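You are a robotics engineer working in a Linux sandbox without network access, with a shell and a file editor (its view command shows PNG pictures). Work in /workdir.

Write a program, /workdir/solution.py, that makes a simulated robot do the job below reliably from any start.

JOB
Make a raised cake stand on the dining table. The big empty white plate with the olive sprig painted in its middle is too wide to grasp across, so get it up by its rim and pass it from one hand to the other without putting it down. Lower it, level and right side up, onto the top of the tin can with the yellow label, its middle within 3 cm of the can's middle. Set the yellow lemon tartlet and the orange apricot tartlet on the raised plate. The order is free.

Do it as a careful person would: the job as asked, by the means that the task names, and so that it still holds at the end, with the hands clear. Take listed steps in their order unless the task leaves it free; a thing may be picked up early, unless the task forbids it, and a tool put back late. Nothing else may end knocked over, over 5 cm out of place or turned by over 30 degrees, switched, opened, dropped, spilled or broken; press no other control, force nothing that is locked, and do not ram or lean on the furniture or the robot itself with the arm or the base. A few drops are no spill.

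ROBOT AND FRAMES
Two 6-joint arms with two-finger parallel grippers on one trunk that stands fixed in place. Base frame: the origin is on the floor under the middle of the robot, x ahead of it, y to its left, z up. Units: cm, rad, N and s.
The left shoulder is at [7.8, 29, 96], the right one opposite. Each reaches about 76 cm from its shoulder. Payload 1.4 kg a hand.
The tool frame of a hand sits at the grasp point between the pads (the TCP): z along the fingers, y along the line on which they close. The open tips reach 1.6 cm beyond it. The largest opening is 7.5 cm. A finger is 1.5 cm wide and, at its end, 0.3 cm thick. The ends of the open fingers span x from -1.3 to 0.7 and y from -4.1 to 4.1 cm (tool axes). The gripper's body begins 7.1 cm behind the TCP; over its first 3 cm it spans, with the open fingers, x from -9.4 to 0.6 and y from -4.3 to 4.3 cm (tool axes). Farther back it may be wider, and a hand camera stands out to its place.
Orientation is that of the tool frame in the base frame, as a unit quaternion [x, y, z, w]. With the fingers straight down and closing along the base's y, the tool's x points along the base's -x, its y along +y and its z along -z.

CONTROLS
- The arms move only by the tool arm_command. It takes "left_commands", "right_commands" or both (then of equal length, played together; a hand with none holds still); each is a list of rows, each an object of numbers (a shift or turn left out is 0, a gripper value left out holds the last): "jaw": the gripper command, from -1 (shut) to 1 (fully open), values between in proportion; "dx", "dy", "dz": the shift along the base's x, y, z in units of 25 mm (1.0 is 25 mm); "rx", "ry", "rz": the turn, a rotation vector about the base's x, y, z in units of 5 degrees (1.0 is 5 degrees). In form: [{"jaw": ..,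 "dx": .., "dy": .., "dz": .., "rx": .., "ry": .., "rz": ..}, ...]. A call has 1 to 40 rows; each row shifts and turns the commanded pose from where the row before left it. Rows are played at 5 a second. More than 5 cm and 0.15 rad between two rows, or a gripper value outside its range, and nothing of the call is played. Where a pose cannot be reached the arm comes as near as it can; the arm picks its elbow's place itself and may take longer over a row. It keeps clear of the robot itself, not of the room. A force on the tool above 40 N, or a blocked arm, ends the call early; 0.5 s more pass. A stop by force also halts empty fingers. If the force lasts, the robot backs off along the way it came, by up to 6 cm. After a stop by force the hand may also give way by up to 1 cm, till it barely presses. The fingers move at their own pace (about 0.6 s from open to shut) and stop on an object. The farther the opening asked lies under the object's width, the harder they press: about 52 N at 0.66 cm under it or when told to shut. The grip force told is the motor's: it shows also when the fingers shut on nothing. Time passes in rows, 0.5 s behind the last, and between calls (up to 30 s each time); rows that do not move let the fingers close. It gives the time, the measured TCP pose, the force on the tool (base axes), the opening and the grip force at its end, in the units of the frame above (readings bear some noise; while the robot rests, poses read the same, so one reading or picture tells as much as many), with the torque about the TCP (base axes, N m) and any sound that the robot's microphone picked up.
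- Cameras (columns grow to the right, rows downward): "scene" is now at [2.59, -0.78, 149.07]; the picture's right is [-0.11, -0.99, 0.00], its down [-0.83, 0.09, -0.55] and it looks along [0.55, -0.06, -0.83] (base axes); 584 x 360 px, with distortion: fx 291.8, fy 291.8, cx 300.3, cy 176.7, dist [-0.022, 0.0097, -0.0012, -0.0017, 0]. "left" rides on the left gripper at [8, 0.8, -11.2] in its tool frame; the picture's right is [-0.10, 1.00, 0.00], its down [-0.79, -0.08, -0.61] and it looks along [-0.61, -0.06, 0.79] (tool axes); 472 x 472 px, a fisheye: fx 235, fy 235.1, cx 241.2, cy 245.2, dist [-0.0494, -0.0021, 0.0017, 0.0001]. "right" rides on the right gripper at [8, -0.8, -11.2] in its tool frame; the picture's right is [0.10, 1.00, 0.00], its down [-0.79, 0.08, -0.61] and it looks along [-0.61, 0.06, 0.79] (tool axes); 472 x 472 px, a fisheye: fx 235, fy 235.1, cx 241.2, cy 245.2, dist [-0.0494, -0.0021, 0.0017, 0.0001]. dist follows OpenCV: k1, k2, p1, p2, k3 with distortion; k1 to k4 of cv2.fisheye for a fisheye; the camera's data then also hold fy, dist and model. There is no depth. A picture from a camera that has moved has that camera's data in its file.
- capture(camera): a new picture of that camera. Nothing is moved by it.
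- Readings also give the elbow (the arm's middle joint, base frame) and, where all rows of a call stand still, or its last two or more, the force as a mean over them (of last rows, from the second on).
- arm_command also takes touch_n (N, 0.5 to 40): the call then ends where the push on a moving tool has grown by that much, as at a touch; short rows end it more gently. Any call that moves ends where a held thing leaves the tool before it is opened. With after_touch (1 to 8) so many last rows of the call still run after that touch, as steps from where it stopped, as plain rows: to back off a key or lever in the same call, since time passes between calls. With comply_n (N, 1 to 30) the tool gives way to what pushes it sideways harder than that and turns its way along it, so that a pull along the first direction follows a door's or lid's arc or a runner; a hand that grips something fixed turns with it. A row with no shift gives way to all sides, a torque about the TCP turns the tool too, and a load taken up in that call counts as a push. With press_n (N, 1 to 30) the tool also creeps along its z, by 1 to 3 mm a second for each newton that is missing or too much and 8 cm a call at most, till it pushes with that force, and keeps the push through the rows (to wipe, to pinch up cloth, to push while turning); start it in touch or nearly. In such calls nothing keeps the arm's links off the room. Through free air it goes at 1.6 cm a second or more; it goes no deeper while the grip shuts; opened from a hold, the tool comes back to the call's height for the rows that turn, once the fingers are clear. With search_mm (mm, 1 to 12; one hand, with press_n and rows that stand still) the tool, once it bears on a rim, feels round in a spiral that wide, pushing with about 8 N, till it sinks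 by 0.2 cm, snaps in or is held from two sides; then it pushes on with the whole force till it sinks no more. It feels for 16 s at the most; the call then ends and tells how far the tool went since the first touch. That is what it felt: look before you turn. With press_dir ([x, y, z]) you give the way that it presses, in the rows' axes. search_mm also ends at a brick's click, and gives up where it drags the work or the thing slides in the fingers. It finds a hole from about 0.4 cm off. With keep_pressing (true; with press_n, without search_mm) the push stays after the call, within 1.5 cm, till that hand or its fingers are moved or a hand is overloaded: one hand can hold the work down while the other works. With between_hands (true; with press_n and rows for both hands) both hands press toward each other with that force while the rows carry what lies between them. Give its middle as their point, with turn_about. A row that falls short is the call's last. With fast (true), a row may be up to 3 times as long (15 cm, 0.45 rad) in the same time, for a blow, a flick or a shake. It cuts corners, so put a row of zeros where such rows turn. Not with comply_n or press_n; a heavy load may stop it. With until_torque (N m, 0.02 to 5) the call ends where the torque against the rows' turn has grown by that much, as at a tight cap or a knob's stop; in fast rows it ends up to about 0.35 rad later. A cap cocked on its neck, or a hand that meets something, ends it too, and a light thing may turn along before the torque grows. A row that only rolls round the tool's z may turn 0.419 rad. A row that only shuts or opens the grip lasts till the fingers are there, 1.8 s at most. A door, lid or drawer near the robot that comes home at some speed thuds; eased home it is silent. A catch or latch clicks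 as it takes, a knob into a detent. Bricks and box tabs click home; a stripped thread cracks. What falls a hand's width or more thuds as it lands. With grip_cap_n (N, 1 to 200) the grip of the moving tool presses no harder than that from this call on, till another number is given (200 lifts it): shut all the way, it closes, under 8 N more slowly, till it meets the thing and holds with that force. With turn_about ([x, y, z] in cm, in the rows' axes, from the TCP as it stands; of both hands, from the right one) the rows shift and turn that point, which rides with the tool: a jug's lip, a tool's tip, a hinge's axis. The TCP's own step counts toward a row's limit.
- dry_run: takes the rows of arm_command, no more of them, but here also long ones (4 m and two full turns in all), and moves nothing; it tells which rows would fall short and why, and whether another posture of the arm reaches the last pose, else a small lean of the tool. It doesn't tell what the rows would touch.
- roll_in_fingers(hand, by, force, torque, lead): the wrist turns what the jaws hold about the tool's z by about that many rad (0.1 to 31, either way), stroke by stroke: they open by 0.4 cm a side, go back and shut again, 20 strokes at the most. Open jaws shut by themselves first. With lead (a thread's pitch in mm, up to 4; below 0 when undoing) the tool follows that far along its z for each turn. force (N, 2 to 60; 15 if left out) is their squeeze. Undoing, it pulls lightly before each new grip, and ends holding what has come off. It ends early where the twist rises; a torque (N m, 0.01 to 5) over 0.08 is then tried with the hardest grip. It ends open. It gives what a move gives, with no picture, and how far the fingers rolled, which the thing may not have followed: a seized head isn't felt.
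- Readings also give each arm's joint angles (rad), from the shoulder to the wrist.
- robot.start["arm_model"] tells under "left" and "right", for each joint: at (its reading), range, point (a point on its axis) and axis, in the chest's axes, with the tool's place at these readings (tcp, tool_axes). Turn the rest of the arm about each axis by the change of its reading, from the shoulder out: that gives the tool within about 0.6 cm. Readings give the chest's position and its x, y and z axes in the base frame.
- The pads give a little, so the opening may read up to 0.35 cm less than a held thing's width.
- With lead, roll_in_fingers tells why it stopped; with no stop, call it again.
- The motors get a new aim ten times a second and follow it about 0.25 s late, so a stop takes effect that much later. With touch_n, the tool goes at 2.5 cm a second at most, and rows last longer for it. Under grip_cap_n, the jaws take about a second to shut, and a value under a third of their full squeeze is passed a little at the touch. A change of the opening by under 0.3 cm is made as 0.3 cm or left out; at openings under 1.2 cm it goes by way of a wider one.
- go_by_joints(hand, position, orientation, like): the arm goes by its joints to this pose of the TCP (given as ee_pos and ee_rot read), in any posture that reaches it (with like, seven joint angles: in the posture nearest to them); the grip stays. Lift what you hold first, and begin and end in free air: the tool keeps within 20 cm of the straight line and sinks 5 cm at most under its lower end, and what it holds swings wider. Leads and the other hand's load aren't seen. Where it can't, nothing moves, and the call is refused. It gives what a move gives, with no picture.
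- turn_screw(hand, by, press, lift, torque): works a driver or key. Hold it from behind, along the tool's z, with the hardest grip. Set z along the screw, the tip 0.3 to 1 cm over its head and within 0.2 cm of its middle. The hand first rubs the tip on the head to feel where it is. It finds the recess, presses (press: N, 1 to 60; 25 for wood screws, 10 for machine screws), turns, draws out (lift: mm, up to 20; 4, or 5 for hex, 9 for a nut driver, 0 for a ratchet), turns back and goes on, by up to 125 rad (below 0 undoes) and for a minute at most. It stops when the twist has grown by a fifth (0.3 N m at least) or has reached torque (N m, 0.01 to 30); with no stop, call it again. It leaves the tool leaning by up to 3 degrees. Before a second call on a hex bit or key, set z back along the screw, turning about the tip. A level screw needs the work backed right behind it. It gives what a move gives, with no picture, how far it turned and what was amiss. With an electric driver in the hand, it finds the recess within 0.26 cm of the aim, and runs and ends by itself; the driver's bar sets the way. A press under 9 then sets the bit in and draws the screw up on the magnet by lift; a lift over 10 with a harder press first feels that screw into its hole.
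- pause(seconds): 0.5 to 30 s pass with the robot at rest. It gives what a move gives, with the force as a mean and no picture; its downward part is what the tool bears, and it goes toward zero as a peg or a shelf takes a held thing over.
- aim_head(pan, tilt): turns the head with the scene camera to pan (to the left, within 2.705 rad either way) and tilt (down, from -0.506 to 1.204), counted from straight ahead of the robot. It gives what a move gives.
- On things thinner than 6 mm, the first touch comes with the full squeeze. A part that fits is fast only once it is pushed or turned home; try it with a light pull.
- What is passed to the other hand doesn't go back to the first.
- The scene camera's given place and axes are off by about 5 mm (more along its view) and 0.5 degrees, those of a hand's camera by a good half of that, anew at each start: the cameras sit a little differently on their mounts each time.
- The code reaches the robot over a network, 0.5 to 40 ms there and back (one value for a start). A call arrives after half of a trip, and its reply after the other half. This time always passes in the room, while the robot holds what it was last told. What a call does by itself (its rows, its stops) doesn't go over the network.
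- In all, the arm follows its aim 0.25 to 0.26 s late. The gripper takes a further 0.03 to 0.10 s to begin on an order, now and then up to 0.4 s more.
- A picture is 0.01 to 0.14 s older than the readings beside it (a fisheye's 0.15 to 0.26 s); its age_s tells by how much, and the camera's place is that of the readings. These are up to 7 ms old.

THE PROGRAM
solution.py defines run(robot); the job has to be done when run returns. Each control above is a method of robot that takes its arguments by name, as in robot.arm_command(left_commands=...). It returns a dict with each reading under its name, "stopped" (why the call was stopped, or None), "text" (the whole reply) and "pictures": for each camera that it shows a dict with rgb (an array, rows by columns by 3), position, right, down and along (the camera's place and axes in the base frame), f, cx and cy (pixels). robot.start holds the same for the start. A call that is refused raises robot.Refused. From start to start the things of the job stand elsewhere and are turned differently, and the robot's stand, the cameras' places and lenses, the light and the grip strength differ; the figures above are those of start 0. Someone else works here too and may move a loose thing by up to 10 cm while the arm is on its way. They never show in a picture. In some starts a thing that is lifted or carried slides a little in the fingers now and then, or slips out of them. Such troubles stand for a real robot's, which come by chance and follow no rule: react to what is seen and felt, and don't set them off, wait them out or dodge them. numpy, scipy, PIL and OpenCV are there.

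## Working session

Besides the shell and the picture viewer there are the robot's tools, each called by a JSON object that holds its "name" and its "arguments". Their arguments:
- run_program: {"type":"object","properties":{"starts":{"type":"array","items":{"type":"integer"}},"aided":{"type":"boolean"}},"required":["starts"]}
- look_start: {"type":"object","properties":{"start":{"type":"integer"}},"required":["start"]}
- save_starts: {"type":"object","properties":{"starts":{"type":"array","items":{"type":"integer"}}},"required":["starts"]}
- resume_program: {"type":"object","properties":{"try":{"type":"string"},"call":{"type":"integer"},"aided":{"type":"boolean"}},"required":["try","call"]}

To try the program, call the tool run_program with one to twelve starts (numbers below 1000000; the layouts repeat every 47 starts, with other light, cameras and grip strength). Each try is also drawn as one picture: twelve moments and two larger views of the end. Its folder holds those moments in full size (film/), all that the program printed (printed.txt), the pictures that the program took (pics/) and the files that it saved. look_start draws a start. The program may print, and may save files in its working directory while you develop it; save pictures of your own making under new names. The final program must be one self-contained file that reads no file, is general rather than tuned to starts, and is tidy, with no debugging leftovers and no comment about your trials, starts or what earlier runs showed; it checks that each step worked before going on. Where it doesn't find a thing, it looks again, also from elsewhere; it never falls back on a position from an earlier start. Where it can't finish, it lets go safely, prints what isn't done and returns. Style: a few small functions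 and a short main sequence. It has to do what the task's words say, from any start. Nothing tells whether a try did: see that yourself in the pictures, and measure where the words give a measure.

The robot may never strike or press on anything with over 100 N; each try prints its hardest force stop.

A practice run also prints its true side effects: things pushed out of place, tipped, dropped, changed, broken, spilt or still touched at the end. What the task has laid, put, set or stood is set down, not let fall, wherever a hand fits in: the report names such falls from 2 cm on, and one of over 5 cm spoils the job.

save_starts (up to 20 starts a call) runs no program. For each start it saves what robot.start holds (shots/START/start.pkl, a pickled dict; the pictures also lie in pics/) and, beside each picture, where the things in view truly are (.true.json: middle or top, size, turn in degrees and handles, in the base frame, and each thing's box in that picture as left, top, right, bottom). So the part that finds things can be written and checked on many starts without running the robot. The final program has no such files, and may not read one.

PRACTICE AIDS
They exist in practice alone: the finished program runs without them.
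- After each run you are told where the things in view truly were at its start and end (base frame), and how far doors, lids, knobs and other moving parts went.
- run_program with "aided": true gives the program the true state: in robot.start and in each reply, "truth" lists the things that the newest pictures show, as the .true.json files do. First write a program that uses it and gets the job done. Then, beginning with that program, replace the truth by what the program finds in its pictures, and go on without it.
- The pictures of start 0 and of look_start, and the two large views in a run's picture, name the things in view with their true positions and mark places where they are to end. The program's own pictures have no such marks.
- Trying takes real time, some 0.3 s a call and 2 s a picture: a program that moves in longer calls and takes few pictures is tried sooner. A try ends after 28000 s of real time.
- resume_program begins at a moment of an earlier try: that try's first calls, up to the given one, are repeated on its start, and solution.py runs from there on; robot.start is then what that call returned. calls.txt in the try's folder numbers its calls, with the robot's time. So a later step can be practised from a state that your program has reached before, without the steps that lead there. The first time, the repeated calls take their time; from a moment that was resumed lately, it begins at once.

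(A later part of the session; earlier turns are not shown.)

```bash
cd /workdir && cat src/d_task.py
```

```text
# ---------------------------------------------------------------- planning

LEVEL_PITCH = deg(12)                           # fingers that hold the rim at this pitch hold the plate level
RIM_GRIP = (9.7, 1.0)                           # where they hold it: distance from its middle, height over its foot
SHALLOW = 9.9                                   # fingertips farther than this from its middle are about to lose it
SCOOP = dict(pitch=deg(19), roll=deg(87))       # the lower finger lies almost flat, with only its tip on the table
WAIST = {"lemon": 1.55, "apricot": 2.75}        # the height at which a tartlet is held
NIP_DEPTH = 0.3                                 # and how far beyond the grasp point
LEMON_FORCE = 4.5                               # the firm tartlet is held by force, so that the fingers follow it
APRICOT_GAP = 4.23                              # the soft one gives way to any force and is held by its width
HELD_GAPS = (3.8, 4.43)                         # the opening lies between these when the fingers have hold of either
CAN_HEIGHT = SHAPES["can"][-1, 1]
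CARRY_HEIGHT = CAN_HEIGHT + 5.5
WAITING_HEIGHT = CARRY_HEIGHT + 4               # a held plate sinks by that much when a call is stopped
STATION = (52, -6)                              # both hands reach a plate that is held over this place
ASIDE = {"left": (48, 25), "right": (53, -28)}  # here a held plate is out of the way
OFF_CENTRE = 2.2                                # the plate's middle has to be this near to the can's
MOST_TRIES, MOST_ROUNDS = 5, 16                 # for picking up one thing, and for the whole job
PLATE_UNDONE = "the plate is not on the middle of the can"


def rim_pose(arm, plate, heading, distance=RIM_GRIP[0], height=RIM_GRIP[1], pitch=LEVEL_PITCH, roll=deg(90)):
    """The hand at the plate's rim, one finger over the other."""
    lean = tipping(plate.axis)
    return (plate.foot + lean @ (height * UP - distance * bearing(heading)),
            lean @ grip_frame(heading, pitch, -arm.side * roll))


def tartlet_pose(name, foot, axes):
    """The hand round a tartlet, with the fingertips just clear of what it stands on."""
    return backed((foot + WAIST[name] * UP, axes), NIP_DEPTH)


def backed(pose, distance):
    """A pose farther back along the fingers."""
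    return pose[0] - distance * pose[1][:, 2], pose[1]


def over(pose, height):
    """A pose on the slanted way down to a tartlet."""
    return pose[0] + height * (UP - 0.3 * unit(pose[1][:, 2] * [1, 1, 0])), pose[1]


def clearance(pose, gap, things):
    """The least room between the hand, taken as a set of balls, and the things (name: foot)."""
    balls = [(-4.4, 0, -12.5, 3.3), (-4.4, 0, -17, 4), (*Arm.CAMERA, 2), (4, 0, -12, 1.2)]
    for side in (1, -1):
        balls += [(-2, 2 * side, -8.5, 2.8), (-7, 2 * side, -8.5, 2.8)]
        balls += [(x, side * (gap / 2 + y), z, r) for x, y, z, r in (
            (-0.3, 0.3, 0.8, 0.9), (-0.5, 0.7, -2, 1.3), (-3.5, 0.7, -2.5, 1.3),
            (-1, 1.2, -5.5, 1.9), (-4.4, 1.2, -5.5, 1.9), (-7.6, 1.2, -6.5, 1.9))]
    balls = np.array(balls)
    middles, room = pose[0] + balls[:, :3] @ pose[1].T, np.inf
    for name, foot in things.items():
        beside = np.linalg.norm((middles - foot)[:, :2], axis=1) - SHAPES[name][:, 0].max()
        above = middles[:, 2] - foot[2] - SHAPES[name][-1, 1]
        room = min(room, (np.hypot(np.maximum(beside, 0), np.maximum(above, 0)) - balls[:, 3]).min())
    return room


def in_the_way(plate, arm, pose):
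    """Whether a plate that is held up comes near the arm when that reaches for this pose."""
    wrist = backed(pose, arm.HAND)[0]
    return min(apart(plate.foot, point) for point in (*np.linspace(arm.base, wrist), *np.linspace(wrist, pose[0]))) < 22


def holding_heading(arm, foot):
    """The heading at which the arm holds a level plate there, and can let go of it, most easily."""
    def merit(heading):
        grip = rim_pose(arm, level_at(foot), heading)
        return arm.ease(grip, backed(grip, 7))
    return max(direction(arm.base, foot) - arm.side * deg(np.arange(-10, 60, 2.5)), key=merit)


def scooping_heading(arm, plate, things):
    """The heading at which the arm gets under the rim most easily, clear of the things near it."""
    def merit(heading):
        way = [rim_pose(arm, plate, heading, *stop, **SCOOP) for stop in ((16.5, 9), (15, 2.3), (9, 2.3))]
        lifted = [rim_pose(arm, plate, heading, height=height) for height in (5, 12)]
        return arm.ease(*way, *lifted) + 0.1 * min(4, *(clearance(pose, 3, things) for pose in way))
    return max(direction(arm.base, plate.foot) - arm.side * deg(np.arange(-20, 70, 2.5)), key=merit)


def tartlet_grip(arm, name, foot, things):
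    """The hand's pose and opening with which it reaches a tartlet and keeps clear of the things near it."""
    straight = direction(arm.base, foot)

    def merit(choice):
        heading, pitch, gap = choice
        grip = tartlet_pose(name, foot, grip_frame(heading, pitch))
        room = min(clearance(over(grip, height), gap, things) for height in (0, 5))
        return (0.5 * min(room, 3) + 1.5 * min(room, 1) + 10 * min(arm.ease(grip, over(grip, 10)), 0.2) + 0.4 * gap
                - 0.3 * abs(heading - straight) - 2 * abs(pitch - deg(44)))
    pitches = deg(np.arange(38 if name == "lemon" else 32, 47, 2))     # flatter, the camera meets the table
    heading, pitch, gap = max(product(straight + deg(np.arange(-60, 61, 6)), pitches, (7.5, 6.3)), key=merit)
    return tartlet_pose(name, foot, grip_frame(heading, pitch)), gap


def free_place(plate, axes, others):
    """A place on the plate's flat floor, counted from its foot, where the fingers clear the other tartlet."""
    heading = direction(np.zeros(3), axes[:, 2])
    places = [4.4 * bearing(heading + deg(angle)) for angle in (110, -135, 135, -110, 80, -80, 180, 0)]

    def merit(place):
        room = clearance((plate.foot + place + 3.2 * UP, axes), 5.8, others)
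        return min([room, 0.5] + [apart(plate.foot + place, foot) - 5 for foot in others.values()])
    return max(places, key=merit) + PLATE_FLOOR * UP


# ---------------------------------------------------------------- the job

class Job:
    """The steps. Each does nothing if it is not needed, and raises Trouble if it does not work out."""

    def __init__(self, robot):
        self.robot, self.readings = robot, dict(robot.start)
        self.left, self.right = Arm(robot, "left", self.readings), Arm(robot, "right", self.readings)
        self.table, self.pan = DINING_HEIGHT, None
        self.can = None             # the can, as last seen
        self.rest = None            # where the plate lay
        self.plate_grip = None      # the plate in the axes of the hand that holds it
        self.picked_at = None       # the pose in which the held tartlet was taken
        self.slipping = False       # the right hand holds too little of the rim
        self.passed = False         # the plate has gone from hand to hand
        self.tries = dict.fromkeys(SHAPES, 0)

    # -- looking

    def look(self, pan=0.0):
        if pan != self.pan:
            self.robot.aim_head(pan=pan, tilt=0.95)
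            self.pan = pan
        return View(self.robot.capture(camera="scene")["pictures"]["scene"])

    def search(self, finder, what):
        """Looks ahead and, if that shows nothing, to both sides."""
        for pan in (0.0, -0.4, 0.4):
            view = self.look(pan)
            seen = finder(view)
            if seen:
                return seen, view
        raise Trouble(f"the {what} is not to be seen")

    def above(self, place, height=0.0):
        return np.array([place[0], place[1], self.table + height])

    def spot_can(self, view, plate=None):
        """Notes where the can stands, unless the held plate hides part of it."""
        can = find_can(view, self.above((60, 0)), 38)
        if not can or plate and any(covered(view, "plate", plate, can.foot + p) for p in ring_points(SHAPES["can"], 8)):
            return None
        self.can = can
        return can

    def obstacles(self):
        return {"can": self.can.foot} if self.can else {}

    def raised_plate(self, view):
        """The plate, if it lies on the can. Its height then tells more exactly how far off the can stands."""
        plate = self.can and find_plate(view, self.can.foot + CAN_HEIGHT * UP, 6)
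        if not plate or abs(plate.foot[2] - self.can.foot[2] - CAN_HEIGHT) > 2.5 or tilt(plate.axis) > deg(5):
            return None
        self.table, sight = plate.foot[2] - CAN_HEIGHT, self.can.foot + CAN_HEIGHT / 2 * UP - view.place
        self.can = level_at(self.can.foot + sight * (self.table - self.can.foot[2]) / sight[2])
        return plate

    def held_plate(self, arm, view=None):
        """The plate as the head camera sees it in this hand."""
        (position, axes), view = arm.pose, view or self.look()
        foot = position + axes @ self.plate_grip.foot
        plate = fit(view, "plate", foot, axes @ self.plate_grip.axis, reach=12)
        if arm.gap < 0.1 or plate.quality < 0.35 or np.linalg.norm(plate.foot - foot) > 5:
            raise Trouble(f"the plate is not to be seen in the {arm.name} hand")
        self.note_grip(arm, plate)
        self.slipping = (arm is self.right and self.tries["plate"] < MOST_TRIES
                         and not finger_reaches(view, plate, position, SHALLOW))
        return plate

    def note_grip(self, arm, plate):
        position, axes = arm.pose
        arm.load = "plate"
        self.plate_grip = Seen((plate.foot - position) @ axes, plate.axis @ axes, plate.quality)

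    @staticmethod
    def plate_from(arm, near, again=False):
        """The plate as this hand's camera sees it, which makes up for the errors of the arm's readings.

        When it looks again and little of the outline shows, what it saw before stands.
        """
        view, (off, lean) = arm.look(), (4, deg(5)) if again else (6, deg(10))
        starts = [(0, 7), (0, 22)] if again else [(0, 7), *product((0, 2.5, -2.5), (44, 22))]
        fits = [fit(view, "plate", near.foot + rise * UP, near.axis, reach) for rise, reach in starts]
        likely = [seen for seen in fits if seen.quality > 0.45 and np.linalg.norm(seen.foot - near.foot) < off
                  and seen.axis @ near.axis > np.cos(lean)]
        if not likely:
            raise Trouble(f"the plate is not where the {arm.name} hand expects it")
        best = max(likely, key=lambda seen: seen.quality)
        return near if again and best.quality < 0.6 else best

    @staticmethod
    def still_holds(arm):
        """Whether the hand's load is between its fingers. A softly held tartlet may be seen but not felt."""
        if arm.load not in TARTLETS:
            return arm.load == "plate" and arm.gap > 0.1
        return arm.squeeze > 0.4 or tartlet_shows(arm.look(), backed(arm.pose, -NIP_DEPTH)[0])

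    # -- the plate

    def carry(self, arm, foot):
        """Brings the held plate to this place, in stages after each of which it is levelled anew."""
        heading, plate = holding_heading(arm, foot), self.held_plate(arm)
        stages = int(apart(plate.foot, foot) / 15) + 1
        for share in [*1 / np.arange(stages, 0, -1), 1, 1]:
            if self.slipping or tilt(plate.axis) < deg(1.7) and np.linalg.norm(plate.foot - foot) < 0.9:
                break
            (position, axes), middle = arm.pose, self.plate_grip.foot
            spin = turn(share * (heading - direction(position, plate.foot)) * UP) @ tipping(plate.axis).T
            goal = plate.foot + (foot - plate.foot) * [share, share, 1] + spin @ (position - plate.foot), spin @ axes
            arm.line(*moved(goal, arm.sag(arm.pose, middle) - arm.sag(goal, middle)), speed=9)
            plate = self.held_plate(arm)
        if tilt(plate.axis) > deg(6) or np.linalg.norm(plate.foot - foot) > 2.5:
            raise Trouble("the plate is slipping" if self.slipping else "the plate does not get to its place")
        return plate

    def pinch(self, arm, plate):
        arm.shut()
        if not 0.1 < arm.gap < 1:
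            raise Trouble(f"the {arm.name} hand missed the rim")
        self.note_grip(arm, plate)

    def scoop(self, arm, seen):
        """Puts the lower finger under the rim, lays it on the table and slides it in deep."""
        heading = scooping_heading(arm, seen, self.obstacles())
        at = lambda distance, height: rim_pose(arm, plate, heading, distance, height, **SCOOP)
        plate = seen
        arm.swing(*at(16.5, 9), gap=3.0)
        for distance, height in ((15.5, 5), (14.8, 2.8)):
            plate = self.plate_from(arm, plate, again=plate is not seen)
            arm.settle(*at(distance, height))
        plate = self.plate_from(arm, plate, again=True)
        arm.line(*at(10.2, 2.8), speed=3)
        arm.shift((at(10.2, 1.3)[0] - arm.pose[0]) * UP, speed=3)
        for _ in range(3):
            plate = self.plate_from(arm, plate, again=True)
            if apart(plate.foot, arm.pose[0]) < 10.2:
                break
            arm.shift((at(9.0, 2)[0] - arm.pose[0]) * [1, 1, 0], speed=2.5)
        if apart(plate.foot, arm.pose[0]) > 11:
            raise Trouble("the finger does not get under the rim")
        self.pinch(arm, plate)

    def take_rim(self, arm, seen):
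        """Takes the rim of a plate that is off the table."""
        heading, plate = holding_heading(arm, seen.foot), seen
        arm.swing(*rim_pose(arm, plate, heading, 18, 14), gap=5.5)
        for distance, height in ((16, 10), (16, 7)):
            plate = self.plate_from(arm, plate, again=plate is not seen)
            arm.settle(*rim_pose(arm, plate, heading, distance, height))
        grip = rim_pose(arm, self.plate_from(arm, plate, again=True), heading)
        arm.settle(*backed(grip, 6), speed=5)
        arm.settle(*grip, speed=4)
        self.pinch(arm, seen)

    def hoist(self, arm, foot):
        """Takes up the weight of the plate that is pinched there, and brings it up to carrying height."""
        position, axes = arm.pose
        heading = direction(np.zeros(3), axes[:, 2])
        levelling = turn((LEVEL_PITCH + np.arcsin(axes[2, 2])) * bearing(heading + np.pi / 2))
        lifted = position + 6 * UP - 1.5 * bearing(heading), levelling @ axes
        arm.line(*moved(lifted, -arm.sag(lifted, self.plate_grip.foot)), speed=6)
        self.note_grip(arm, level_at(arm.pose[0] + RIM_GRIP[0] * bearing(heading) - 2 * UP))
        self.carry(arm, self.above(foot, CARRY_HEIGHT))

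    def lay_down(self, arm):
        """Lays the plate on the table where it was, as far as the arm reaches there."""
        if self.left.load in TARTLETS:
            self.raise_tartlet()
        spot = self.rest + max(apart(self.rest, arm.base) - 80, 0) * bearing(direction(self.rest, arm.base))
        heading = scooping_heading(arm, level_at(spot), self.obstacles())
        position, axes = rim_pose(arm, level_at(spot), heading, **SCOOP)
        slid = (position + axes @ self.plate_grip.foot - spot) * [1, 1, 0]
        if apart(arm.pose[0], position - slid) > 5:
            arm.line(*rim_pose(arm, level_at(spot - slid + CARRY_HEIGHT * UP), heading), speed=9)
        arm.line(position - slid, axes, speed=4)
        self.withdraw(arm)

    def lift_plate(self):
        if self.slipping and self.right.load and self.left.load != "plate":
            self.lay_down(self.right)
        if "plate" in (self.left.load, self.right.load):
            return
        raised = self.passed and self.raised_plate(self.look())
        if not raised:
            seen, view = self.search(lambda view: find_plate(view, self.above((55, -10)), 50), "plate")
            self.table, self.rest, self.passed = seen.foot[2], seen.foot, False
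            self.spot_can(view)
            self.tries["plate"] += 1
            self.scoop(self.right, seen)
            self.hoist(self.right, seen.foot)
        elif apart(raised.foot, self.can.foot) > OFF_CENTRE:
            self.take_rim(self.left, raised)
            self.hoist(self.left, raised.foot)

    def hand_over(self):
        giver, taker = self.right, self.left
        if giver.load != "plate":
            return
        if taker.load != "plate":
            self.take_rim(taker, self.carry(giver, self.above(STATION, CARRY_HEIGHT)))
        plate = self.held_plate(taker)
        sags = [arm.sag(arm.pose, (plate.foot - arm.pose[0]) @ arm.pose[1]) for arm in (taker, giver)]
        self.readings.update(self.robot.arm_command(left_commands=rows_for(-sags[0], 10),
                                                    right_commands=rows_for(sags[1], 10)))
        self.held_plate(taker)
        self.passed = True
        self.withdraw(giver)

    def can_is_below(self, arm, height):
        """Whether the hand's camera sees the can under the middle of the level plate, held at this height."""
        position, axes = arm.pose
        lean = axes @ grip_frame(0, LEVEL_PITCH, -arm.side * deg(90)).T
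        foot = position + lean @ [RIM_GRIP[0], 0, -height - RIM_GRIP[1]]
        can = fit(arm.look(), "can", foot, lean @ UP, reach=20)
        return can.quality > 0.4 and apart(can.foot, foot) < OFF_CENTRE

    def lower_onto_can(self, arm, unmoved):
        """Lowers the plate onto the can's place. Unless the can is known to stay there, it watches it meanwhile."""
        top = self.above(self.can.foot, CAN_HEIGHT)
        self.carry(arm, self.above(top, CARRY_HEIGHT))
        plate = self.carry(arm, top + 2.5 * UP)
        if unmoved or self.can_is_below(arm, plate.foot[2] - self.table):
            arm.shift(top - plate.foot, speed=2)
            if unmoved or self.can_is_below(arm, CAN_HEIGHT):
                return True
        self.carry(arm, self.above(top, CARRY_HEIGHT))
        return False

    def set_on_can(self):
        arm, unmoved = self.left, False
        if arm.load != "plate":
            return
        for _ in range(4):
            before = self.can
            if before and self.lower_onto_can(arm, unmoved):
                unloading = arm.sag(arm.pose, self.plate_grip.foot) * [0.4, 0.4, 1, 1, 1, 1]
                arm.command(rows_for(unloading, 12))
                return self.withdraw(arm)
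            plate = self.carry(arm, self.above(ASIDE["left"], CARRY_HEIGHT))
            self.search(lambda view: self.spot_can(view, plate), "can")
            unmoved = before and apart(before.foot, self.can.foot) < 1.2
        raise Trouble("the can does not stay in one place")

    # -- the tartlets

    def tartlets_on_table(self):
        view = self.look()
        plate = self.held_plate(self.right, view)
        self.spot_can(view, plate)
        found = [find_tartlet(view, name, self.above((58, 8)), 36, can=self.can, plate=plate) for name in TARTLETS]
        return {name: seen.foot for name, seen in zip(TARTLETS, found) if seen}

    def spot_tartlet(self, name):
        """Where a tartlet stands, and what around it. If the head camera fails, the left hand's camera looks."""
        arm, found, doubtful = self.left, self.tartlets_on_table(), self.tries[name] == 3
        if name not in found or doubtful:
            self.carry(self.right, self.above(ASIDE["right"], CARRY_HEIGHT))
            found = self.tartlets_on_table()
        foot, things = found.pop(name, None), self.obstacles()
        if foot is not None and not doubtful:
            return foot, {**found, **things}
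        for x, y, heading in ((50, 24, -35), (42, 8, 0), (45, 30, 10)):
            arm.swing(self.above((x, y), 23), grip_frame(deg(heading), deg(50)), gap=7.5)
            seen = find_tartlet(arm.look(), name, self.above((x, y)) + 10 * bearing(deg(heading)), 24, can=self.can)
            if seen:
                return self.above(seen.foot), {**found, **things}
        raise Trouble(f"the {name} tartlet is not to be seen")

    @staticmethod
    def close_on(arm, name):
        """Takes hold of a tartlet without denting it."""
        if name == "apricot":
            arm.nip(APRICOT_GAP)
        else:
            arm.shut(LEMON_FORCE)
        if not HELD_GAPS[0] <= arm.gap <= HELD_GAPS[1]:
            raise Trouble(f"the fingers get no hold on the {name} tartlet")
        arm.load = name

    def pick_tartlet(self, name):
        arm = self.left
        self.tries[name] += 1
        foot, things = self.spot_tartlet(name)
        grip, gap = tartlet_grip(arm, name, foot, things)
        plate = self.held_plate(self.right)
        waiting = self.above(ASIDE["right"] if in_the_way(plate, arm, grip) else plate.foot, WAITING_HEIGHT)
        self.carry(self.right, waiting)
        arm.swing(*arm.within_reach(over(grip, 18)), gap=gap)
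        for height, leeway in ((11, 6), (5, 3)):
            arm.settle(*arm.within_reach(over(grip, height)))
            seen = find_tartlet(arm.look(), name, foot, 4.8)
            if not seen or np.linalg.norm(seen.foot - foot) > leeway:
                raise Trouble(f"the {name} tartlet is not where it was")
            foot, grip = seen.foot, tartlet_pose(name, seen.foot, grip[1])
        if apart(grip[0], arm.within_reach(grip)[0]) > 1.8:
            raise Trouble(f"the {name} tartlet is out of reach")
        arm.settle(*arm.within_reach(grip), speed=5)
        self.close_on(arm, name)
        self.picked_at = grip
        self.carry(self.right, waiting)

    def raise_tartlet(self):
        """Takes the held tartlet up to beside the station, and gives the hand's axes for serving it."""
        arm, heading, axes = self.left, direction(self.left.base, STATION), self.picked_at[1]
        if arm.pose[0][2] < self.table + 12:
            arm.line(*over(self.picked_at, 17), speed=8)
        if not self.still_holds(arm):
            raise Trouble(f"the {arm.load} tartlet is not in the hand")
        axes = turn((heading - direction(np.zeros(3), axes[:, 2])) * UP) @ axes
        arm.line(self.above(STATION, CARRY_HEIGHT + 10) - 22 * bearing(heading - 0.4), axes, speed=14)
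        return axes

    def place_tartlet(self):
        arm, axes = self.left, self.raise_tartlet()
        plate = self.carry(self.right, self.above(STATION, CARRY_HEIGHT))
        place = free_place(plate, axes, tartlets_on(self.look(), plate))
        at = lambda height: over(tartlet_pose(arm.load, plate.foot + tipping(plate.axis) @ place, axes), height)
        arm.settle(*at(8))
        plate = self.plate_from(arm, plate)
        arm.settle(*at(2.5))
        arm.settle(*at(-0.1), speed=3)
        self.withdraw(arm)

    def serve(self, name):
        """Sets a tartlet on the plate that the right hand holds."""
        while self.right.load == "plate" and self.left.load != "plate":
            if not self.left.load:
                view = self.look()
                if name in tartlets_on(view, self.held_plate(self.right, view)) or self.tries[name] >= MOST_TRIES:
                    return
                self.pick_tartlet(name)
            self.place_tartlet()

    # -- clearing up

    def withdraw(self, arm):
        """Opens the hand, takes it away from whatever it was at and parks it."""
        position, axes = arm.pose
        if apart(position, arm.base) > 28 or position[2] < arm.base[2]:
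            if axes[2, 2] < -0.45:
                arm.open(5.8)
            else:
                arm.open(3 if position[2] < self.table + 6 else 5)
                arm.line(*backed(arm.pose, 8), speed=5)
            rise = max(self.table + CARRY_HEIGHT + 10 - arm.pose[0][2], 0)
            arm.line(*over(arm.pose, rise), speed=8)
        arm.load = None
        arm.park()

    def clear_hands(self):
        """Takes away each hand that holds nothing, or no longer does."""
        self.readings.update(self.robot.pause(seconds=1))
        for arm in (self.left, self.right):
            if not self.still_holds(arm):
                self.withdraw(arm)

    def put_back(self):
        """Sets whatever the hands still hold down on the table."""
        self.clear_hands()
        if self.left.load == self.right.load == "plate":
            self.withdraw(self.left)
        for arm in (self.right, self.left):
            if arm.load == "plate":
                self.lay_down(arm)
            elif arm.load:
                arm.line(*over(self.picked_at, 17))
                arm.settle(*self.picked_at, speed=5)
                self.withdraw(arm)

    def shortcomings(self):
        """What the head camera shows to be undone."""
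        view = self.look()
        plate = self.raised_plate(view)
        served = tartlets_on(view, plate) if plate else {}
        undone = [] if plate and apart(plate.foot, self.can.foot) <= OFF_CENTRE else [PLATE_UNDONE]
        return undone + [f"the {name} tartlet is not on the raised plate" for name in TARTLETS if name not in served]


def run(robot):
    job = Job(robot)
    for _ in range(MOST_ROUNDS):
        try:
            job.clear_hands()
            job.lift_plate()
            for name in TARTLETS:
                job.serve(name)
            job.hand_over()
            job.set_on_can()
            if PLATE_UNDONE not in job.shortcomings():
                break
        except (Trouble, robot.Refused) as trouble:
            print("Trying again:", trouble)
    else:
        with suppress(Trouble, robot.Refused):
            job.put_back()
    undone = job.shortcomings()
    print("Not done: " + "; ".join(undone) if undone else "Done.")
```

```bash
cd /workdir && cat src/b_vision.py; cat dev/hook.py; cat dev/show.py; cat dev/sum.sh; cat dev/grips.sh; ls runs | tail -14
```

```text
# ---------------------------------------------------------------- seeing

class View:
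    """A picture with its camera, and the colour measures that tell the things from the wood."""

    def __init__(self, picture):
        self.rgb = picture["rgb"].astype(np.float32)
        self.place = np.array(picture["position"], float)
        self.axes = Rotation.from_matrix(np.column_stack([picture[k] for k in ("right", "down", "along")])).as_matrix()
        self.focal = np.array([picture["f"], picture.get("fy", picture["f"])])
        self.centre = np.array([picture["cx"], picture["cy"]])
        self.dist = picture.get("dist", np.zeros(5))
        self.fisheye = picture.get("model") == "fisheye"
        smooth = cv2.GaussianBlur(self.rgb, (0, 0), 0.7)
        r, g, b = np.moveaxis(np.log(smooth + 12), 2, 0)
        self.yellow, self.red, self.light = 2 * g - r - b, r - g, smooth.max(axis=2)

    def project(self, points):
        x, y, z = np.moveaxis((points - self.place) @ self.axes, -1, 0)
        if self.fisheye:
            off = np.hypot(x, y) + 1e-9
            angle = np.arctan2(off, z)
            gain = angle * np.polyval([*self.dist[::-1], 1], angle ** 2) / off
            u, v = x * gain, y * gain
        else:
            k1, k2, p1, p2, k3 = self.dist
            x, y = x / np.maximum(z, 1), y / np.maximum(z, 1)
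            r2 = x * x + y * y
            gain = np.polyval([k3, k2, k1, 1], r2)
            u = x * gain + 2 * p1 * x * y + p2 * (r2 + 2 * x * x)
            v = y * gain + 2 * p2 * x * y + p1 * (r2 + 2 * y * y)
        return np.stack([u, v], -1) * self.focal + self.centre

    def at(self, image, points):
        """The image's values where these points of the room show."""
        return sample(image, self.project(points))

    def likeness(self, name, near):
        """An image that is about 1 on this kind of thing and 0 or less on what lies around it."""
        if name == "plate":
            r, g, b = np.moveaxis(self.rgb, 2, 0)
            tone = np.dstack([(r + g + b) / 6, 2 * g - r - b, r - g]) / 40
            white = np.median(self.at(tone, ring_points([(8, 0.7), (9.5, 1.0), (11, 1.4)]) + near), axis=0)
            return 1 - np.linalg.norm(tone - white, axis=2)
        around = ring_points([(r, 0) for r in ((9, 12, 15) if name == "can" else (4.5, 5.5, 7))]) + near
        lit = self.at(self.light, around) > 0.6 * np.percentile(self.at(self.light, around), 75)
        if name == "can":
            wood = np.percentile(self.at(self.red, around)[lit], 60) if lit.any() else 0.4
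            return (wood - self.red) / 0.2
        ground = np.median(self.at(self.yellow, around)[lit]) if lit.any() else 0.0
        if name == "lemon":
            return 2.5 * (self.yellow - ground) / max(self.fruit_colour(near)[0] - ground, 0.3) - 0.8
        return (self.yellow - ground) / 0.3

    def fruit_colour(self, foot):
        """How yellow and how red a tartlet that stands there is, where it is yellowest."""
        points = ring_points(product((0.4, 1.2), (1.5, 2.5, 3.5)), 12) + foot
        yellow, red = self.at(self.yellow, points), self.at(self.red, points)
        fruit = yellow >= np.percentile(yellow, 70)
        return yellow[fruit].mean(), red[fruit].mean()


def sample(image, pixels):
    flat = pixels.reshape(-1, 2).astype(np.float32)
    rows = np.resize(flat, (len(flat) // 1000 + 1, 1000, 2))
    values = cv2.remap(image, rows, None, cv2.INTER_LINEAR, borderMode=cv2.BORDER_CONSTANT)
    return values.reshape(-1, *image.shape[2:])[:len(flat)].reshape(pixels.shape[:-1] + image.shape[2:])


def ring_points(rings, count=72):
    angle = np.linspace(0, 2 * np.pi, count, endpoint=False)
    return np.vstack([np.column_stack([r * np.cos(angle), r * np.sin(angle), np.full(count, z)]) for r, z in rings])


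def outline(view, name, foot, axis, count=120):
    """Evenly spaced points of a thing, in its own frame, that lie on its outline in this view."""
    body = ring_points(SHAPES[name])
    pixels = view.project(body @ tipping(axis).T + foot)
    loop = cv2.convexHull(pixels.astype(np.float32), returnPoints=False)[:, 0]
    loop = np.append(loop, loop[0])
    run = np.append(0, np.cumsum(np.linalg.norm(np.diff(pixels[loop], axis=0), axis=1)))
    steps = np.linspace(0, run[-1], count, endpoint=False)
    return np.column_stack([np.interp(steps, run, c) for c in body[loop].T])


def edges_along(view, image, pixels, outward, reach):
    """For each outline pixel: how far outward the image drops, and whether it clearly does."""
    steps = np.arange(-reach - 2, reach + 2.1, 0.5)
    spots = pixels[:, None] + steps[:, None] * outward[:, None]
    profile = sample(image, spots)
    capped = np.clip(profile, 0, 1)
    drop = capped[:, 1:-7] - capped[:, 7:-1] + 0.1 * np.tanh(profile[:, 2:-6] - profile[:, 6:-2])
    best = drop.argmax(axis=1)
    rows, window = np.arange(len(pixels))[:, None], best[:, None] + np.arange(8)
    slope = np.maximum(-np.diff(profile, axis=1), 0)[rows, window] ** 2 + 1e-9
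    unhidden = sample(view.light, spots)[rows, window].min(axis=1) > 0.3 * np.median(view.light)
    return (slope * (steps[window] + 0.25)).sum(axis=1) / slope.sum(axis=1), (drop.max(axis=1) > 0.3) & unhidden


def fit(view, name, foot, axis=UP, reach=8, standing=False):
    """Fits a thing's outline to the picture. Only the plate may tilt; a standing thing keeps its height."""
    start = np.append(foot, axis[:2] / axis[2])
    free = np.array([1, 1, not standing, name == "plate", name == "plate"], float)
    pose = lambda d: ((start + d * free)[:3], unit(np.append((start + d * free)[3:], 1)))
    change = np.zeros(5)
    for width in (reach, 0.6 * reach, 4, 3, 2):
        body = outline(view, name, *pose(change))
        shown = lambda d: view.project(body @ tipping(pose(d)[1]).T + pose(d)[0])
        pixels = shown(change)
        outward = unit((np.roll(pixels, -1, 0) - np.roll(pixels, 1, 0))[:, ::-1] * [1, -1])
        offset, clear = edges_along(view, view.likeness(name, pose(change)[0]), pixels, outward, width)
        misses = lambda d: (((shown(d) - pixels) * outward).sum(axis=1) - offset)[clear]
        for scale in (max(width / 4, 0.7), 0.7):
            change = least_squares(lambda d: np.append(misses(d), d * [0.1, 0.1, 0.1, 1, 1]), change,
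                                   loss="cauchy", f_scale=scale, x_scale=[1, 1, 1, 0.05, 0.05]).x
    return Seen(*pose(change), np.sum(np.abs(misses(change)) < (1.5 if view.fisheye else 0.9)) / len(body))


def spots_like(view, name, image, centre, span, count=4):
    """The places on a level square round centre where the thing's outline holds most of the image."""
    shape, step = SHAPES[name], 1.5 if name == "plate" else 0.8
    ticks = np.arange(-span, span + 0.1, step)
    feet = centre + np.stack(np.meshgrid(ticks, ticks, [0.0], indexing="ij"), -1)[:, :, 0]
    middle = (shape[0, 1] + shape[-1, 1]) / 2 * UP
    sight = unit(feet + middle - view.place)[:, :, None]
    across = unit(np.cross(sight, UP))
    angle = np.linspace(0, 2 * np.pi, 12, endpoint=False)[:, None] + 0.1
    ways = np.cos(angle) * across + np.sin(angle) * np.cross(sight, across)
    flat = ways * [1, 1, 0]
    ring = shape[np.argmax(np.linalg.norm(flat, axis=-1)[..., None] * shape[:, 0] + ways[..., 2:] * shape[:, 1], -1)]
    border = ring[..., :1] * unit(flat) + ring[..., 1:] * UP - middle
    value = lambda offsets: view.at(image, feet[:, :, None] + middle + offsets)
    inside = (value(0.35 * border) + value(0.75 * border)).mean(axis=-1) / 2
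    outside = np.sort(value(border + 1.3 * ways), axis=-1)
    score = inside - outside[..., 3 if name in TARTLETS else 0:].mean(axis=-1)
    peaks = score == maximum_filter(score, size=int(2 * shape[:, 0].max() / step) | 1)
    order = np.argsort(-score[peaks])[:count]
    return list(zip(feet[peaks][order], score[peaks][order]))


def paleness(view):
    """About 1 on what is much less red than the wood, 0 on the wood."""
    lit = view.light > 0.8 * np.median(view.light)
    return np.clip((np.percentile(view.red[lit], 60) - view.red) / 0.25, 0, 1) * lit


def find_plate(view, centre, span):
    """The plate with the olive sprig, with its foot near the height of centre."""
    for foot, _ in spots_like(view, "plate", paleness(view), centre, span):
        seen = fit(view, "plate", foot, reach=20 if view.fisheye else 8)
        blue = view.at(view.rgb, ring_points([(r, 0.4) for r in np.arange(0.5, 4, 0.3)]) + seen.foot)[:, 2]
        if seen.quality > 0.4 and abs(seen.foot[2] - centre[2]) < 6 and blue.min() < 0.9 * blue.max():
            return seen
    return None


def find_can(view, centre, span):
    """The can: a pale upright cylinder with yellow on it."""
    for foot, score in spots_like(view, "can", paleness(view), centre, span, count=6):
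        seen = fit(view, "can", foot, reach=16 if view.fisheye else 5, standing=not view.fisheye)
        label = view.at(view.yellow, ring_points([(3.8, z) for z in (2, 4, 6)]) + seen.foot)
        if score > 0.25 and seen.quality > 0.3 and np.percentile(label, 97) > np.median(view.yellow) + 0.4:
            return seen
    return None


def covered(view, name, seen, point):
    """Whether a point shows within a thing's outline."""
    border = view.project(outline(view, name, seen.foot, seen.axis) @ tipping(seen.axis).T + seen.foot)
    return cv2.pointPolygonTest(border.astype(np.float32), tuple(view.project(point)), True) > -1


def finger_reaches(view, plate, hand, radius):
    """Whether the dark finger of the hand at this place shows on the plate as far in as this radius."""
    arc = np.array([radius * bearing(direction(plate.foot, hand) + angle) for angle in np.linspace(-0.45, 0.45, 40)])
    light = view.at(view.light, (arc + 1.4 * UP) @ tipping(plate.axis).T + plate.foot)
    return light.min() < 0.6 * np.percentile(light, 80)


def tartlet_shows(view, middle):
    """Whether all of a small patch round this point is as yellow as a tartlet."""
    patch = view.at(view.yellow, ring_points(product((0.4, 1.0), (-0.8, 0, 0.5)), 12) + middle)
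    return np.percentile(patch, 35) > np.median(view.yellow) + 0.12


def kind_of_tartlet(view, foot, least_lemon):
    """The lemon tartlet is by far the yellower."""
    yellow, red = view.fruit_colour(foot)
    return "lemon" if yellow - red > least_lemon else "apricot"


def find_tartlet(view, name, centre, span, **others):
    """A small spot of the tartlet's colour that is not on one of the other things."""
    spots = [foot for foot, score in spots_like(view, name, view.yellow, centre, span, count=8) if score > 0.135
             and not any(covered(view, *other, foot + 2 * UP) for other in others.items() if other[1])]
    found = map(level_at, spots)
    if view.fisheye:
        found = sorted((fit(view, name, foot, reach=15) for foot in [centre] + spots), key=lambda seen: -seen.quality)
    for seen in found:
        if (seen.quality > 0.35 and np.all(np.abs(seen.foot - centre) <= [span + 6, span + 6, 5])
                and kind_of_tartlet(view, seen.foot, 0.4 if view.fisheye else 0.5) == name):
            return with_crust(view, seen) if view.fisheye and name == "lemon" else seen
    return None


def with_crust(view, fruit):
    """The round crust tells the lemon tartlet's distance better than its fruit does."""
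    whole = fit(view, "lemon with crust", fruit.foot, reach=6)
    return whole if whole.quality > 0.5 and np.linalg.norm(whole.foot - fruit.foot) < 2.5 else fruit


def tartlets_on(view, plate):
    """The feet of the tartlets that stand on the plate, by name."""
    spots = spots_like(view, "apricot", view.yellow, plate.foot + PLATE_FLOOR * UP, 10, count=3)
    feet = [foot for foot, score in spots if score > 0.12 and apart(foot, plate.foot) < 10]
    return dict(zip(TARTLETS if len(feet) != 1 else [kind_of_tartlet(view, feet[0], 0.4)], feet))


# ======== dev hook
import sys as _sys, pickle as _pickle, traceback as _tb
np.set_printoptions(precision=1, suppress=True, linewidth=200)
_LOG=open('log.txt','w'); _SHOTS=[]; _T={}
def _log(*a): print(*a,file=_LOG,flush=True)
def _who():
    f=_sys._getframe(2); out=[]
    while f:
        if type(f.f_locals.get('self')).__name__=='Job' and f.f_code.co_name not in('look','<lambda>','held_plate'): out.append(f'{f.f_code.co_name}:{f.f_lineno}')
        f=f.f_back
    return '<'.join(out[:2])
def _hpr(R):
    z=R[:,2]; h=np.arctan2(z[1],z[0]); p=-np.arcsin(z[2]); F=grip_frame(h,p)
    return np.degrees([h,p,np.arctan2(R[:,0]@F[:,1],R[:,0]@F[:,0])]).round().astype(int)
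class _Spy:
    def __init__(s,r): s._r=r; s.start=r.start; s.Refused=r.Refused; s.n=0; s.last=r.start
    def __getattr__(s,name):
        def f(**k):
            r=getattr(s._r,name)(**k); s.n+=1
            tr=''
            for t in r.get('truth') or []:
                if 'centre' in t and t['name'][:3] in('din','lem','apr','can'):
                    new=(tuple(t['centre']),t.get('tilt')); key=t['name'][:3]
                    if _T.get(key)!=new and name=='capture': tr+=f" [{key} {np.array(t['centre'])-[0,0,dict(din=.9,lem=1.6,apr=2.3,can=5.75)[key]]} {t.get('tilt')}]"; _T[key]=new
            if name=='capture':
                _SHOTS.append(dict(tag=f'#{s.n} '+_who(),cam=k['camera'],pic=r['pictures'][k['camera']],truth=r.get('truth'),state={a:b for a,b in s.last.items() if a not in('pictures','text','truth')}))
                _log(f"#{s.n} {_who()} PIC{len(_SHOTS)-1} {k['camera']}{tr}")
            elif name=='arm_command':
                s.last=r; h='left' if 'left_commands' in k else 'right'
                _log(f"#{s.n} {_who()} t{r['clock']:.0f} {h[0]} {np.array(r[h+'_ee_pos'])} {_hpr(Rotation.from_quat(r[h+'_ee_rot']).as_matrix())} F{np.array(r[h+'_wrist_force']).round().astype(int)} g{r[h+'_finger_gap']} {r[h+'_grip_force']:.0f}N {r['stopped'] or ''}" +''.join(' NOTE '+l[:260] for l in r['text'].split('\n') if l.strip() and not l.startswith(('clock','left_','right_','chest','head pan','stopped in')) and 'joints allow' not in l))
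            return r
        return f
_fit=fit
def fit(view,name,*a,**k):
    s=_fit(view,name,*a,**k); _log(f'      fit {name} {s.foot} ax{np.degrees(s.axis[:2])} q{s.quality:.2f}')
    if _SHOTS: _SHOTS[-1].setdefault('fits',[]).append((name,tuple(s),a,k))
    return s
_ton=tartlets_on
def tartlets_on(view,plate):
    r=_ton(view,plate); _log('      on plate',list(r),[round(float(x[1]),2) for x in spots_like(view,"apricot",view.yellow,plate.foot+PLATE_FLOOR*UP,10,count=3)]); return r
_Trouble=Trouble.__init__
def _ti(s,*a): _log('!!!! TROUBLE',*a); Exception.__init__(s,*a)
Trouble.__init__=_ti
_run=run
def run(robot):
    try: _run(_Spy(robot))
    except Trouble as e: print('uncaught',e)
    finally: _pickle.dump(_SHOTS,open('shots.pkl','wb'))

def print(*a,_p=print,**k):
    if k or not str(a[0]).startswith('Trying'): _p(*a,**k)
from off import *
# usage: show.py RUN:idx ... [-l]  draws the logged fits (refitted with current code if -r)
ims=[]
for a in sys.argv[1:]:
    if a[0]=='-': continue
    run,idx=a.split(':'); S=pickle.load(open(glob.glob(f'/workdir/runs/{run}*/shots.pkl')[0],'rb'))
    for i in map(int,idx.split(',')):
        s=S[i]; v=View(s['pic']); im=s['pic']['rgb'].copy(); t=''
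        for name,seen,args,k in s.get('fits',[])[-1:]:
            e=fit(v,name,*args,**k) if '-r' in sys.argv else Seen(*seen)
            if '-l' in sys.argv: im=np.repeat((np.clip(v.likeness(name,e.foot),0,1)*255).astype(np.uint8)[...,None],3,2).copy()
            for p in v.project(outline(v,name,e.foot,e.axis,60)@tipping(e.axis).T+e.foot): cv2.circle(im,tuple(map(int,np.round(p))),1,(255,0,0),-1)
            t=f'q{e.quality:.2f}'
        if s['cam']=='scene': im=im[:,56:528]
        ims.append(label(im,f"{run} {i} {t}"))
mont(ims,3)
python3 dev/rep.py $1 | grep -v -E "(pick_tartlet:[0-9]*<serve:[0-9]*|^ +#[0-9]+ +) ?the left arm the held" | tr '\n' ' ' | tr -s ' '; echo; python3 dev/t48.py $1 | tr '\n' '|'; echo; python3 dev/t49.py $1 | sort | cut -c1-150
for r in runs/$1_*; do echo "$r: $(grep -E ' l \[' $r/log.txt | grep -oE 'g[34]\.[0-9]+ [0-9]+N( stopped)?|g5\.[6-9][0-9]* 0N' | grep -v 'g4.9' | sed -E 's/g5.*/|/; s/ stopped/S/; s/g4//; s/ /\//; s/N//' | uniq | tr '\n' ' ')"; done | cut -c15-
068_start2053
069_start2035
070_start2026
070_start2054
070_start2055
070_start2056
070_start2057
070_start2058
070_start2059
070_start2060
070_start2061
070_start2062
070_start2063
070_start2064
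```

```bash
cd /workdir && grep -n -E "pick_tartlet|close_on|raise_tartlet|TROUBLE|fit lemon|still_holds" runs/070_start2063/log.txt | cut -c1-230 | head -90
```

```text
50:#28 pick_tartlet:860<serve:906 PIC11 scene
52:#29 carry:677<pick_tartlet:862 PIC12 scene
54:#30 carry:685<pick_tartlet:862 t40 r [ 44.4 -43.9  98.8] [16 11 90] F[ 0  0 -9] g0.33 60N 
55:#31 carry:686<pick_tartlet:862 PIC13 scene [din [ 54.2 -41.   96.8] 1]
57:#32 carry:685<pick_tartlet:862 t42 r [ 44.3 -43.8  99.9] [17 11 89] F[ 2  1 -8] g0.33 59N 
58:#33 carry:686<pick_tartlet:862 PIC14 scene [din [ 54.  -40.8  98. ] 1]
60:#34 pick_tartlet:863<serve:906 t48 l [46.1 12.4 97.9] [-24  44  -1] F[-1  0  1] g7.49 0N 
61:#35 pick_tartlet:865<serve:906 t50 l [48.5 11.6 90.8] [-24  44  -1] F[0 1 2] g7.49 0N 
62:#36 pick_tartlet:865<serve:906 t51 l [48.5 11.8 90.3] [-23  44   0] F[1 0 2] g7.49 0N 
63:#37 pick_tartlet:866<serve:906 PIC15 left
64:      fit lemon [53.  10.2 78.6] ax[0. 0.] q0.74
65:      fit lemon [53.  10.2 78.6] ax[0. 0.] q0.74
66:      fit lemon with crust [53.  10.1 78.9] ax[0. 0.] q0.77
67:#38 pick_tartlet:865<serve:906 t53 l [51.  11.1 85.3] [-23  45   0] F[-4  1  0] g7.49 0N 
68:#39 pick_tartlet:865<serve:906 t54 l [51.4 10.8 85.4] [-23  44   0] F[-3  1  0] g7.49 0N 
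69:#40 pick_tartlet:866<serve:906 PIC16 left
70:      fit lemon [52.4 10.4 78.5] ax[0. 0.] q0.74
71:      fit lemon [52.4 10.4 78.5] ax[0. 0.] q0.76
72:      fit lemon with crust [52.7 10.2 78.5] ax[0. 0.] q0.84
73:#41 pick_tartlet:872<serve:906 t56 l [52.6 10.3 80.4] [-23  44   0] F[-3  2  2] g7.49 0N 
74:#42 pick_tartlet:873<serve:906 t64 l [53.3  9.9 81. ] [-23  42   0] F[-1  1  2] g0.0 46N 
75:!!!! TROUBLE the fingers get no hold on the lemon tartlet
85:#49 pick_tartlet:860<serve:906 PIC19 scene
87:#50 carry:677<pick_tartlet:862 PIC20 scene
89:#51 pick_tartlet:863<serve:906 t84 l [45.6 13.5 97.8] [-23  44  -1] F[0 1 1] g7.49 0N 
90:#52 pick_tartlet:865<serve:906 t85 l [47.9 12.5 90.8] [-23  43   0] F[1 1 2] g7.49 0N 
91:#53 pick_tartlet:865<serve:906 t86 l [47.6 12.5 90.4] [-23  44   0] F[1 1 2] g7.49 0N 
92:#54 pick_tartlet:866<serve:906 PIC21 left
93:      fit lemon [52.3 10.6 78.6] ax[0. 0.] q0.75
94:      fit lemon [52.3 10.7 78.6] ax[0. 0.] q0.74
95:      fit lemon with crust [52.4 10.6 78.9] ax[0. 0.] q0.82
96:#55 pick_tartlet:865<serve:906 t88 l [50.2 11.4 85.1] [-23  45   0] F[-4  2  1] g7.49 0N 
97:#56 pick_tartlet:865<serve:906 t89 l [50.9 11.2 85.5] [-23  44   0] F[-3  1  0] g7.49 0N 
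98:#57 pick_tartlet:866<serve:906 PIC22 left
99:      fit lemon [51.7 11.  78.5] ax[0. 0.] q0.76
100:      fit lemon [51.7 11.  78.5] ax[0. 0.] q0.77
101:      fit lemon with crust [52.1 10.8 78.5] ax[0. 0.] q0.88
102:#58 pick_tartlet:872<serve:906 t92 l [51.9 10.9 80.5] [-22  44   0] F[-3  1  2] g7.49 0N 
103:#59 pick_tartlet:873<serve:906 t97 l [52.1 10.8 80.6] [-22  44   0] F[-3  1  2] g4.16 3N 
104:#60 carry:677<pick_tartlet:875 PIC23 scene [lem [51.7 11.9 76.5] 1]
106:#61 raise_tartlet:881<place_tartlet:889 t98 l [51.1 11.1 84. ] [-22  44   0] F[ 1  0 -1] g2.51 0N stopped in row 5 (left hand): the held thing left the tool; the commanded pose is now the measured one
107:!!!! TROUBLE the left arm stopped in row 5 (left hand): the held thing left the tool; the commanded pose is now the measured one
108:#63 raise_tartlet:881<place_tartlet:889 t103 l [47.1 12.9 96.4] [-23  45   0] F[ 0  2 -3] g0.0 31N 
109:#64 raise_tartlet:885<place_tartlet:889 t105 l [ 41.5  13.  105. ] [-38  44  -1] F[ 0  0 -2] g0.0 31N 
168:#95 spot_tartlet:838<pick_tartlet:858 t149 l [ 49.3  24.1 100.8] [-35  50  -1] F[-5  1 -3] g7.49 0N 
169:#96 spot_tartlet:839<pick_tartlet:858 PIC38 left
170:      fit lemon [58.2 18.3 77.7] ax[0. 0.] q0.00
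171:      fit lemon [52.9 12.6 79.4] ax[0. 0.] q0.88
172:      fit lemon [73.  19.5 68.5] ax[0. 0.] q0.59
173:      fit lemon [39.   5.5 77.7] ax[0. 0.] q0.29
174:      fit lemon with crust [53.6 11.6 78.6] ax[0. 0.] q0.99
175:#97 pick_tartlet:860<serve:906 PIC39 scene
177:#98 carry:677<pick_tartlet:862 PIC40 scene
179:#99 carry:685<pick_tartlet:862 t151 r [ 43.9 -33.3  99.5] [32 11 89] F[ 0  0 -9] g0.33 60N 
180:#100 carry:686<pick_tartlet:862 PIC41 scene [din [ 52.7 -27.6  97.5] 0]
182:#101 pick_tartlet:863<serve:906 t154 l [48.9 13.5 97.1] [-21  44   0] F[3 0 0] g7.49 0N 
183:#102 pick_tartlet:865<serve:906 t156 l [50.4 12.9 91.4] [-21  43   0] F[-1  1  2] g7.49 0N 
184:#103 pick_tartlet:865<serve:906 t157 l [50.4 12.9 90.3] [-21  44   0] F[-3  1  1] g7.49 0N 
185:#104 pick_tartlet:866<serve:906 PIC42 left
186:      fit lemon [52.1 11.1 78.5] ax[0. 0.] q0.63
187:      fit lemon [52.1 11.1 78.5] ax[0. 0.] q0.68
188:      fit lemon with crust [52.1 11.1 78.8] ax[0. 0.] q0.82
189:#105 pick_tartlet:865<serve:906 t159 l [50.6 11.7 85.8] [-21  44   0] F[0 0 2] g7.49 0N 
190:#106 pick_tartlet:865<serve:906 t160 l [50.4 11.7 85.4] [-21  44   0] F[0 0 3] g7.49 0N 
191:#107 pick_tartlet:866<serve:906 PIC43 left [lem [50.1  5.9 76.5] 0]
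192:      fit lemon [52.1 11.1 78.8] ax[0. 0.] q0.00
193:      fit lemon [49.8  5.5 78.7] ax[0. 0.] q0.69
194:      fit lemon with crust [50.5  4.9 78.5] ax[0. 0.] q0.88
195:!!!! TROUBLE the lemon tartlet is not where it was
204:#113 pick_tartlet:860<serve:906 PIC46 scene
206:#114 carry:677<pick_tartlet:862 PIC47 scene
208:#115 pick_tartlet:863<serve:906 t178 l [44.9  7.6 98. ] [-30  44   0] F[-2  2  1] g7.49 0N 
209:#116 pick_tartlet:865<serve:906 t180 l [47.1  6.5 90.5] [-30  44   0] F[-2  1  1] g7.49 0N 
210:#117 pick_tartlet:866<serve:906 PIC48 left
211:      fit lemon [50.4  4.9 78.9] ax[0. 0.] q0.78
212:      fit lemon [50.4  4.8 78.8] ax[0. 0.] q0.82
213:      fit lemon with crust [50.5  4.7 79. ] ax[0. 0.] q0.88
214:#118 pick_tartlet:865<serve:906 t181 l [48.7  5.7 85.3] [-30  45   0] F[-3  2  2] g7.49 0N 
215:#119 pick_tartlet:865<serve:906 t183 l [49.2  5.4 85.9] [-30  44   0] F[-3  2  1] g7.49 0N 
216:#120 pick_tartlet:866<serve:906 PIC49 left
217:      fit lemon [50.1  5.  78.6] ax[0. 0.] q0.65
218:      fit lemon [50.2  5.  78.6] ax[0. 0.] q0.68
219:      fit lemon with crust [50.4  4.8 78.6] ax[0. 0.] q0.86
220:#121 pick_tartlet:872<serve:906 t185 l [50.1  5.  80.3] [-30  44   0] F[-4  1  2] g7.49 0N 
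221:#122 pick_tartlet:873<serve:906 t190 l [50.3  5.  80.4] [-30  44   0] F[-4  1  1] g4.22 7N 
222:#123 carry:677<pick_tartlet:875 PIC50 scene [lem [50.2  6.1 76.5] 0]
224:#124 raise_tartlet:881<place_tartlet:889 t194 l [45.8  7.5 96. ] [-30  46   0] F[ 0 -1 -3] g4.22 7N 
225:#125 raise_tartlet:885<place_tartlet:889 t196 l [ 44.2   9.5 100.4] [-33  44   0] F[ 2 -1  1] g2.01 0N stopped in row 4 (left hand): the held thing left the tool; the commanded pose is now the measured one NOTE heard: thud, th
226:!!!! TROUBLE the left arm stopped in row 4 (left hand): the held thing left the tool; the commanded pose is now the measured one
227:#127 raise_tartlet:885<place_tartlet:889 t199 l [ 41.4  13.1 104.1] [-38  45   0] F[ 0 -1 -3] g0.0 6N 
```

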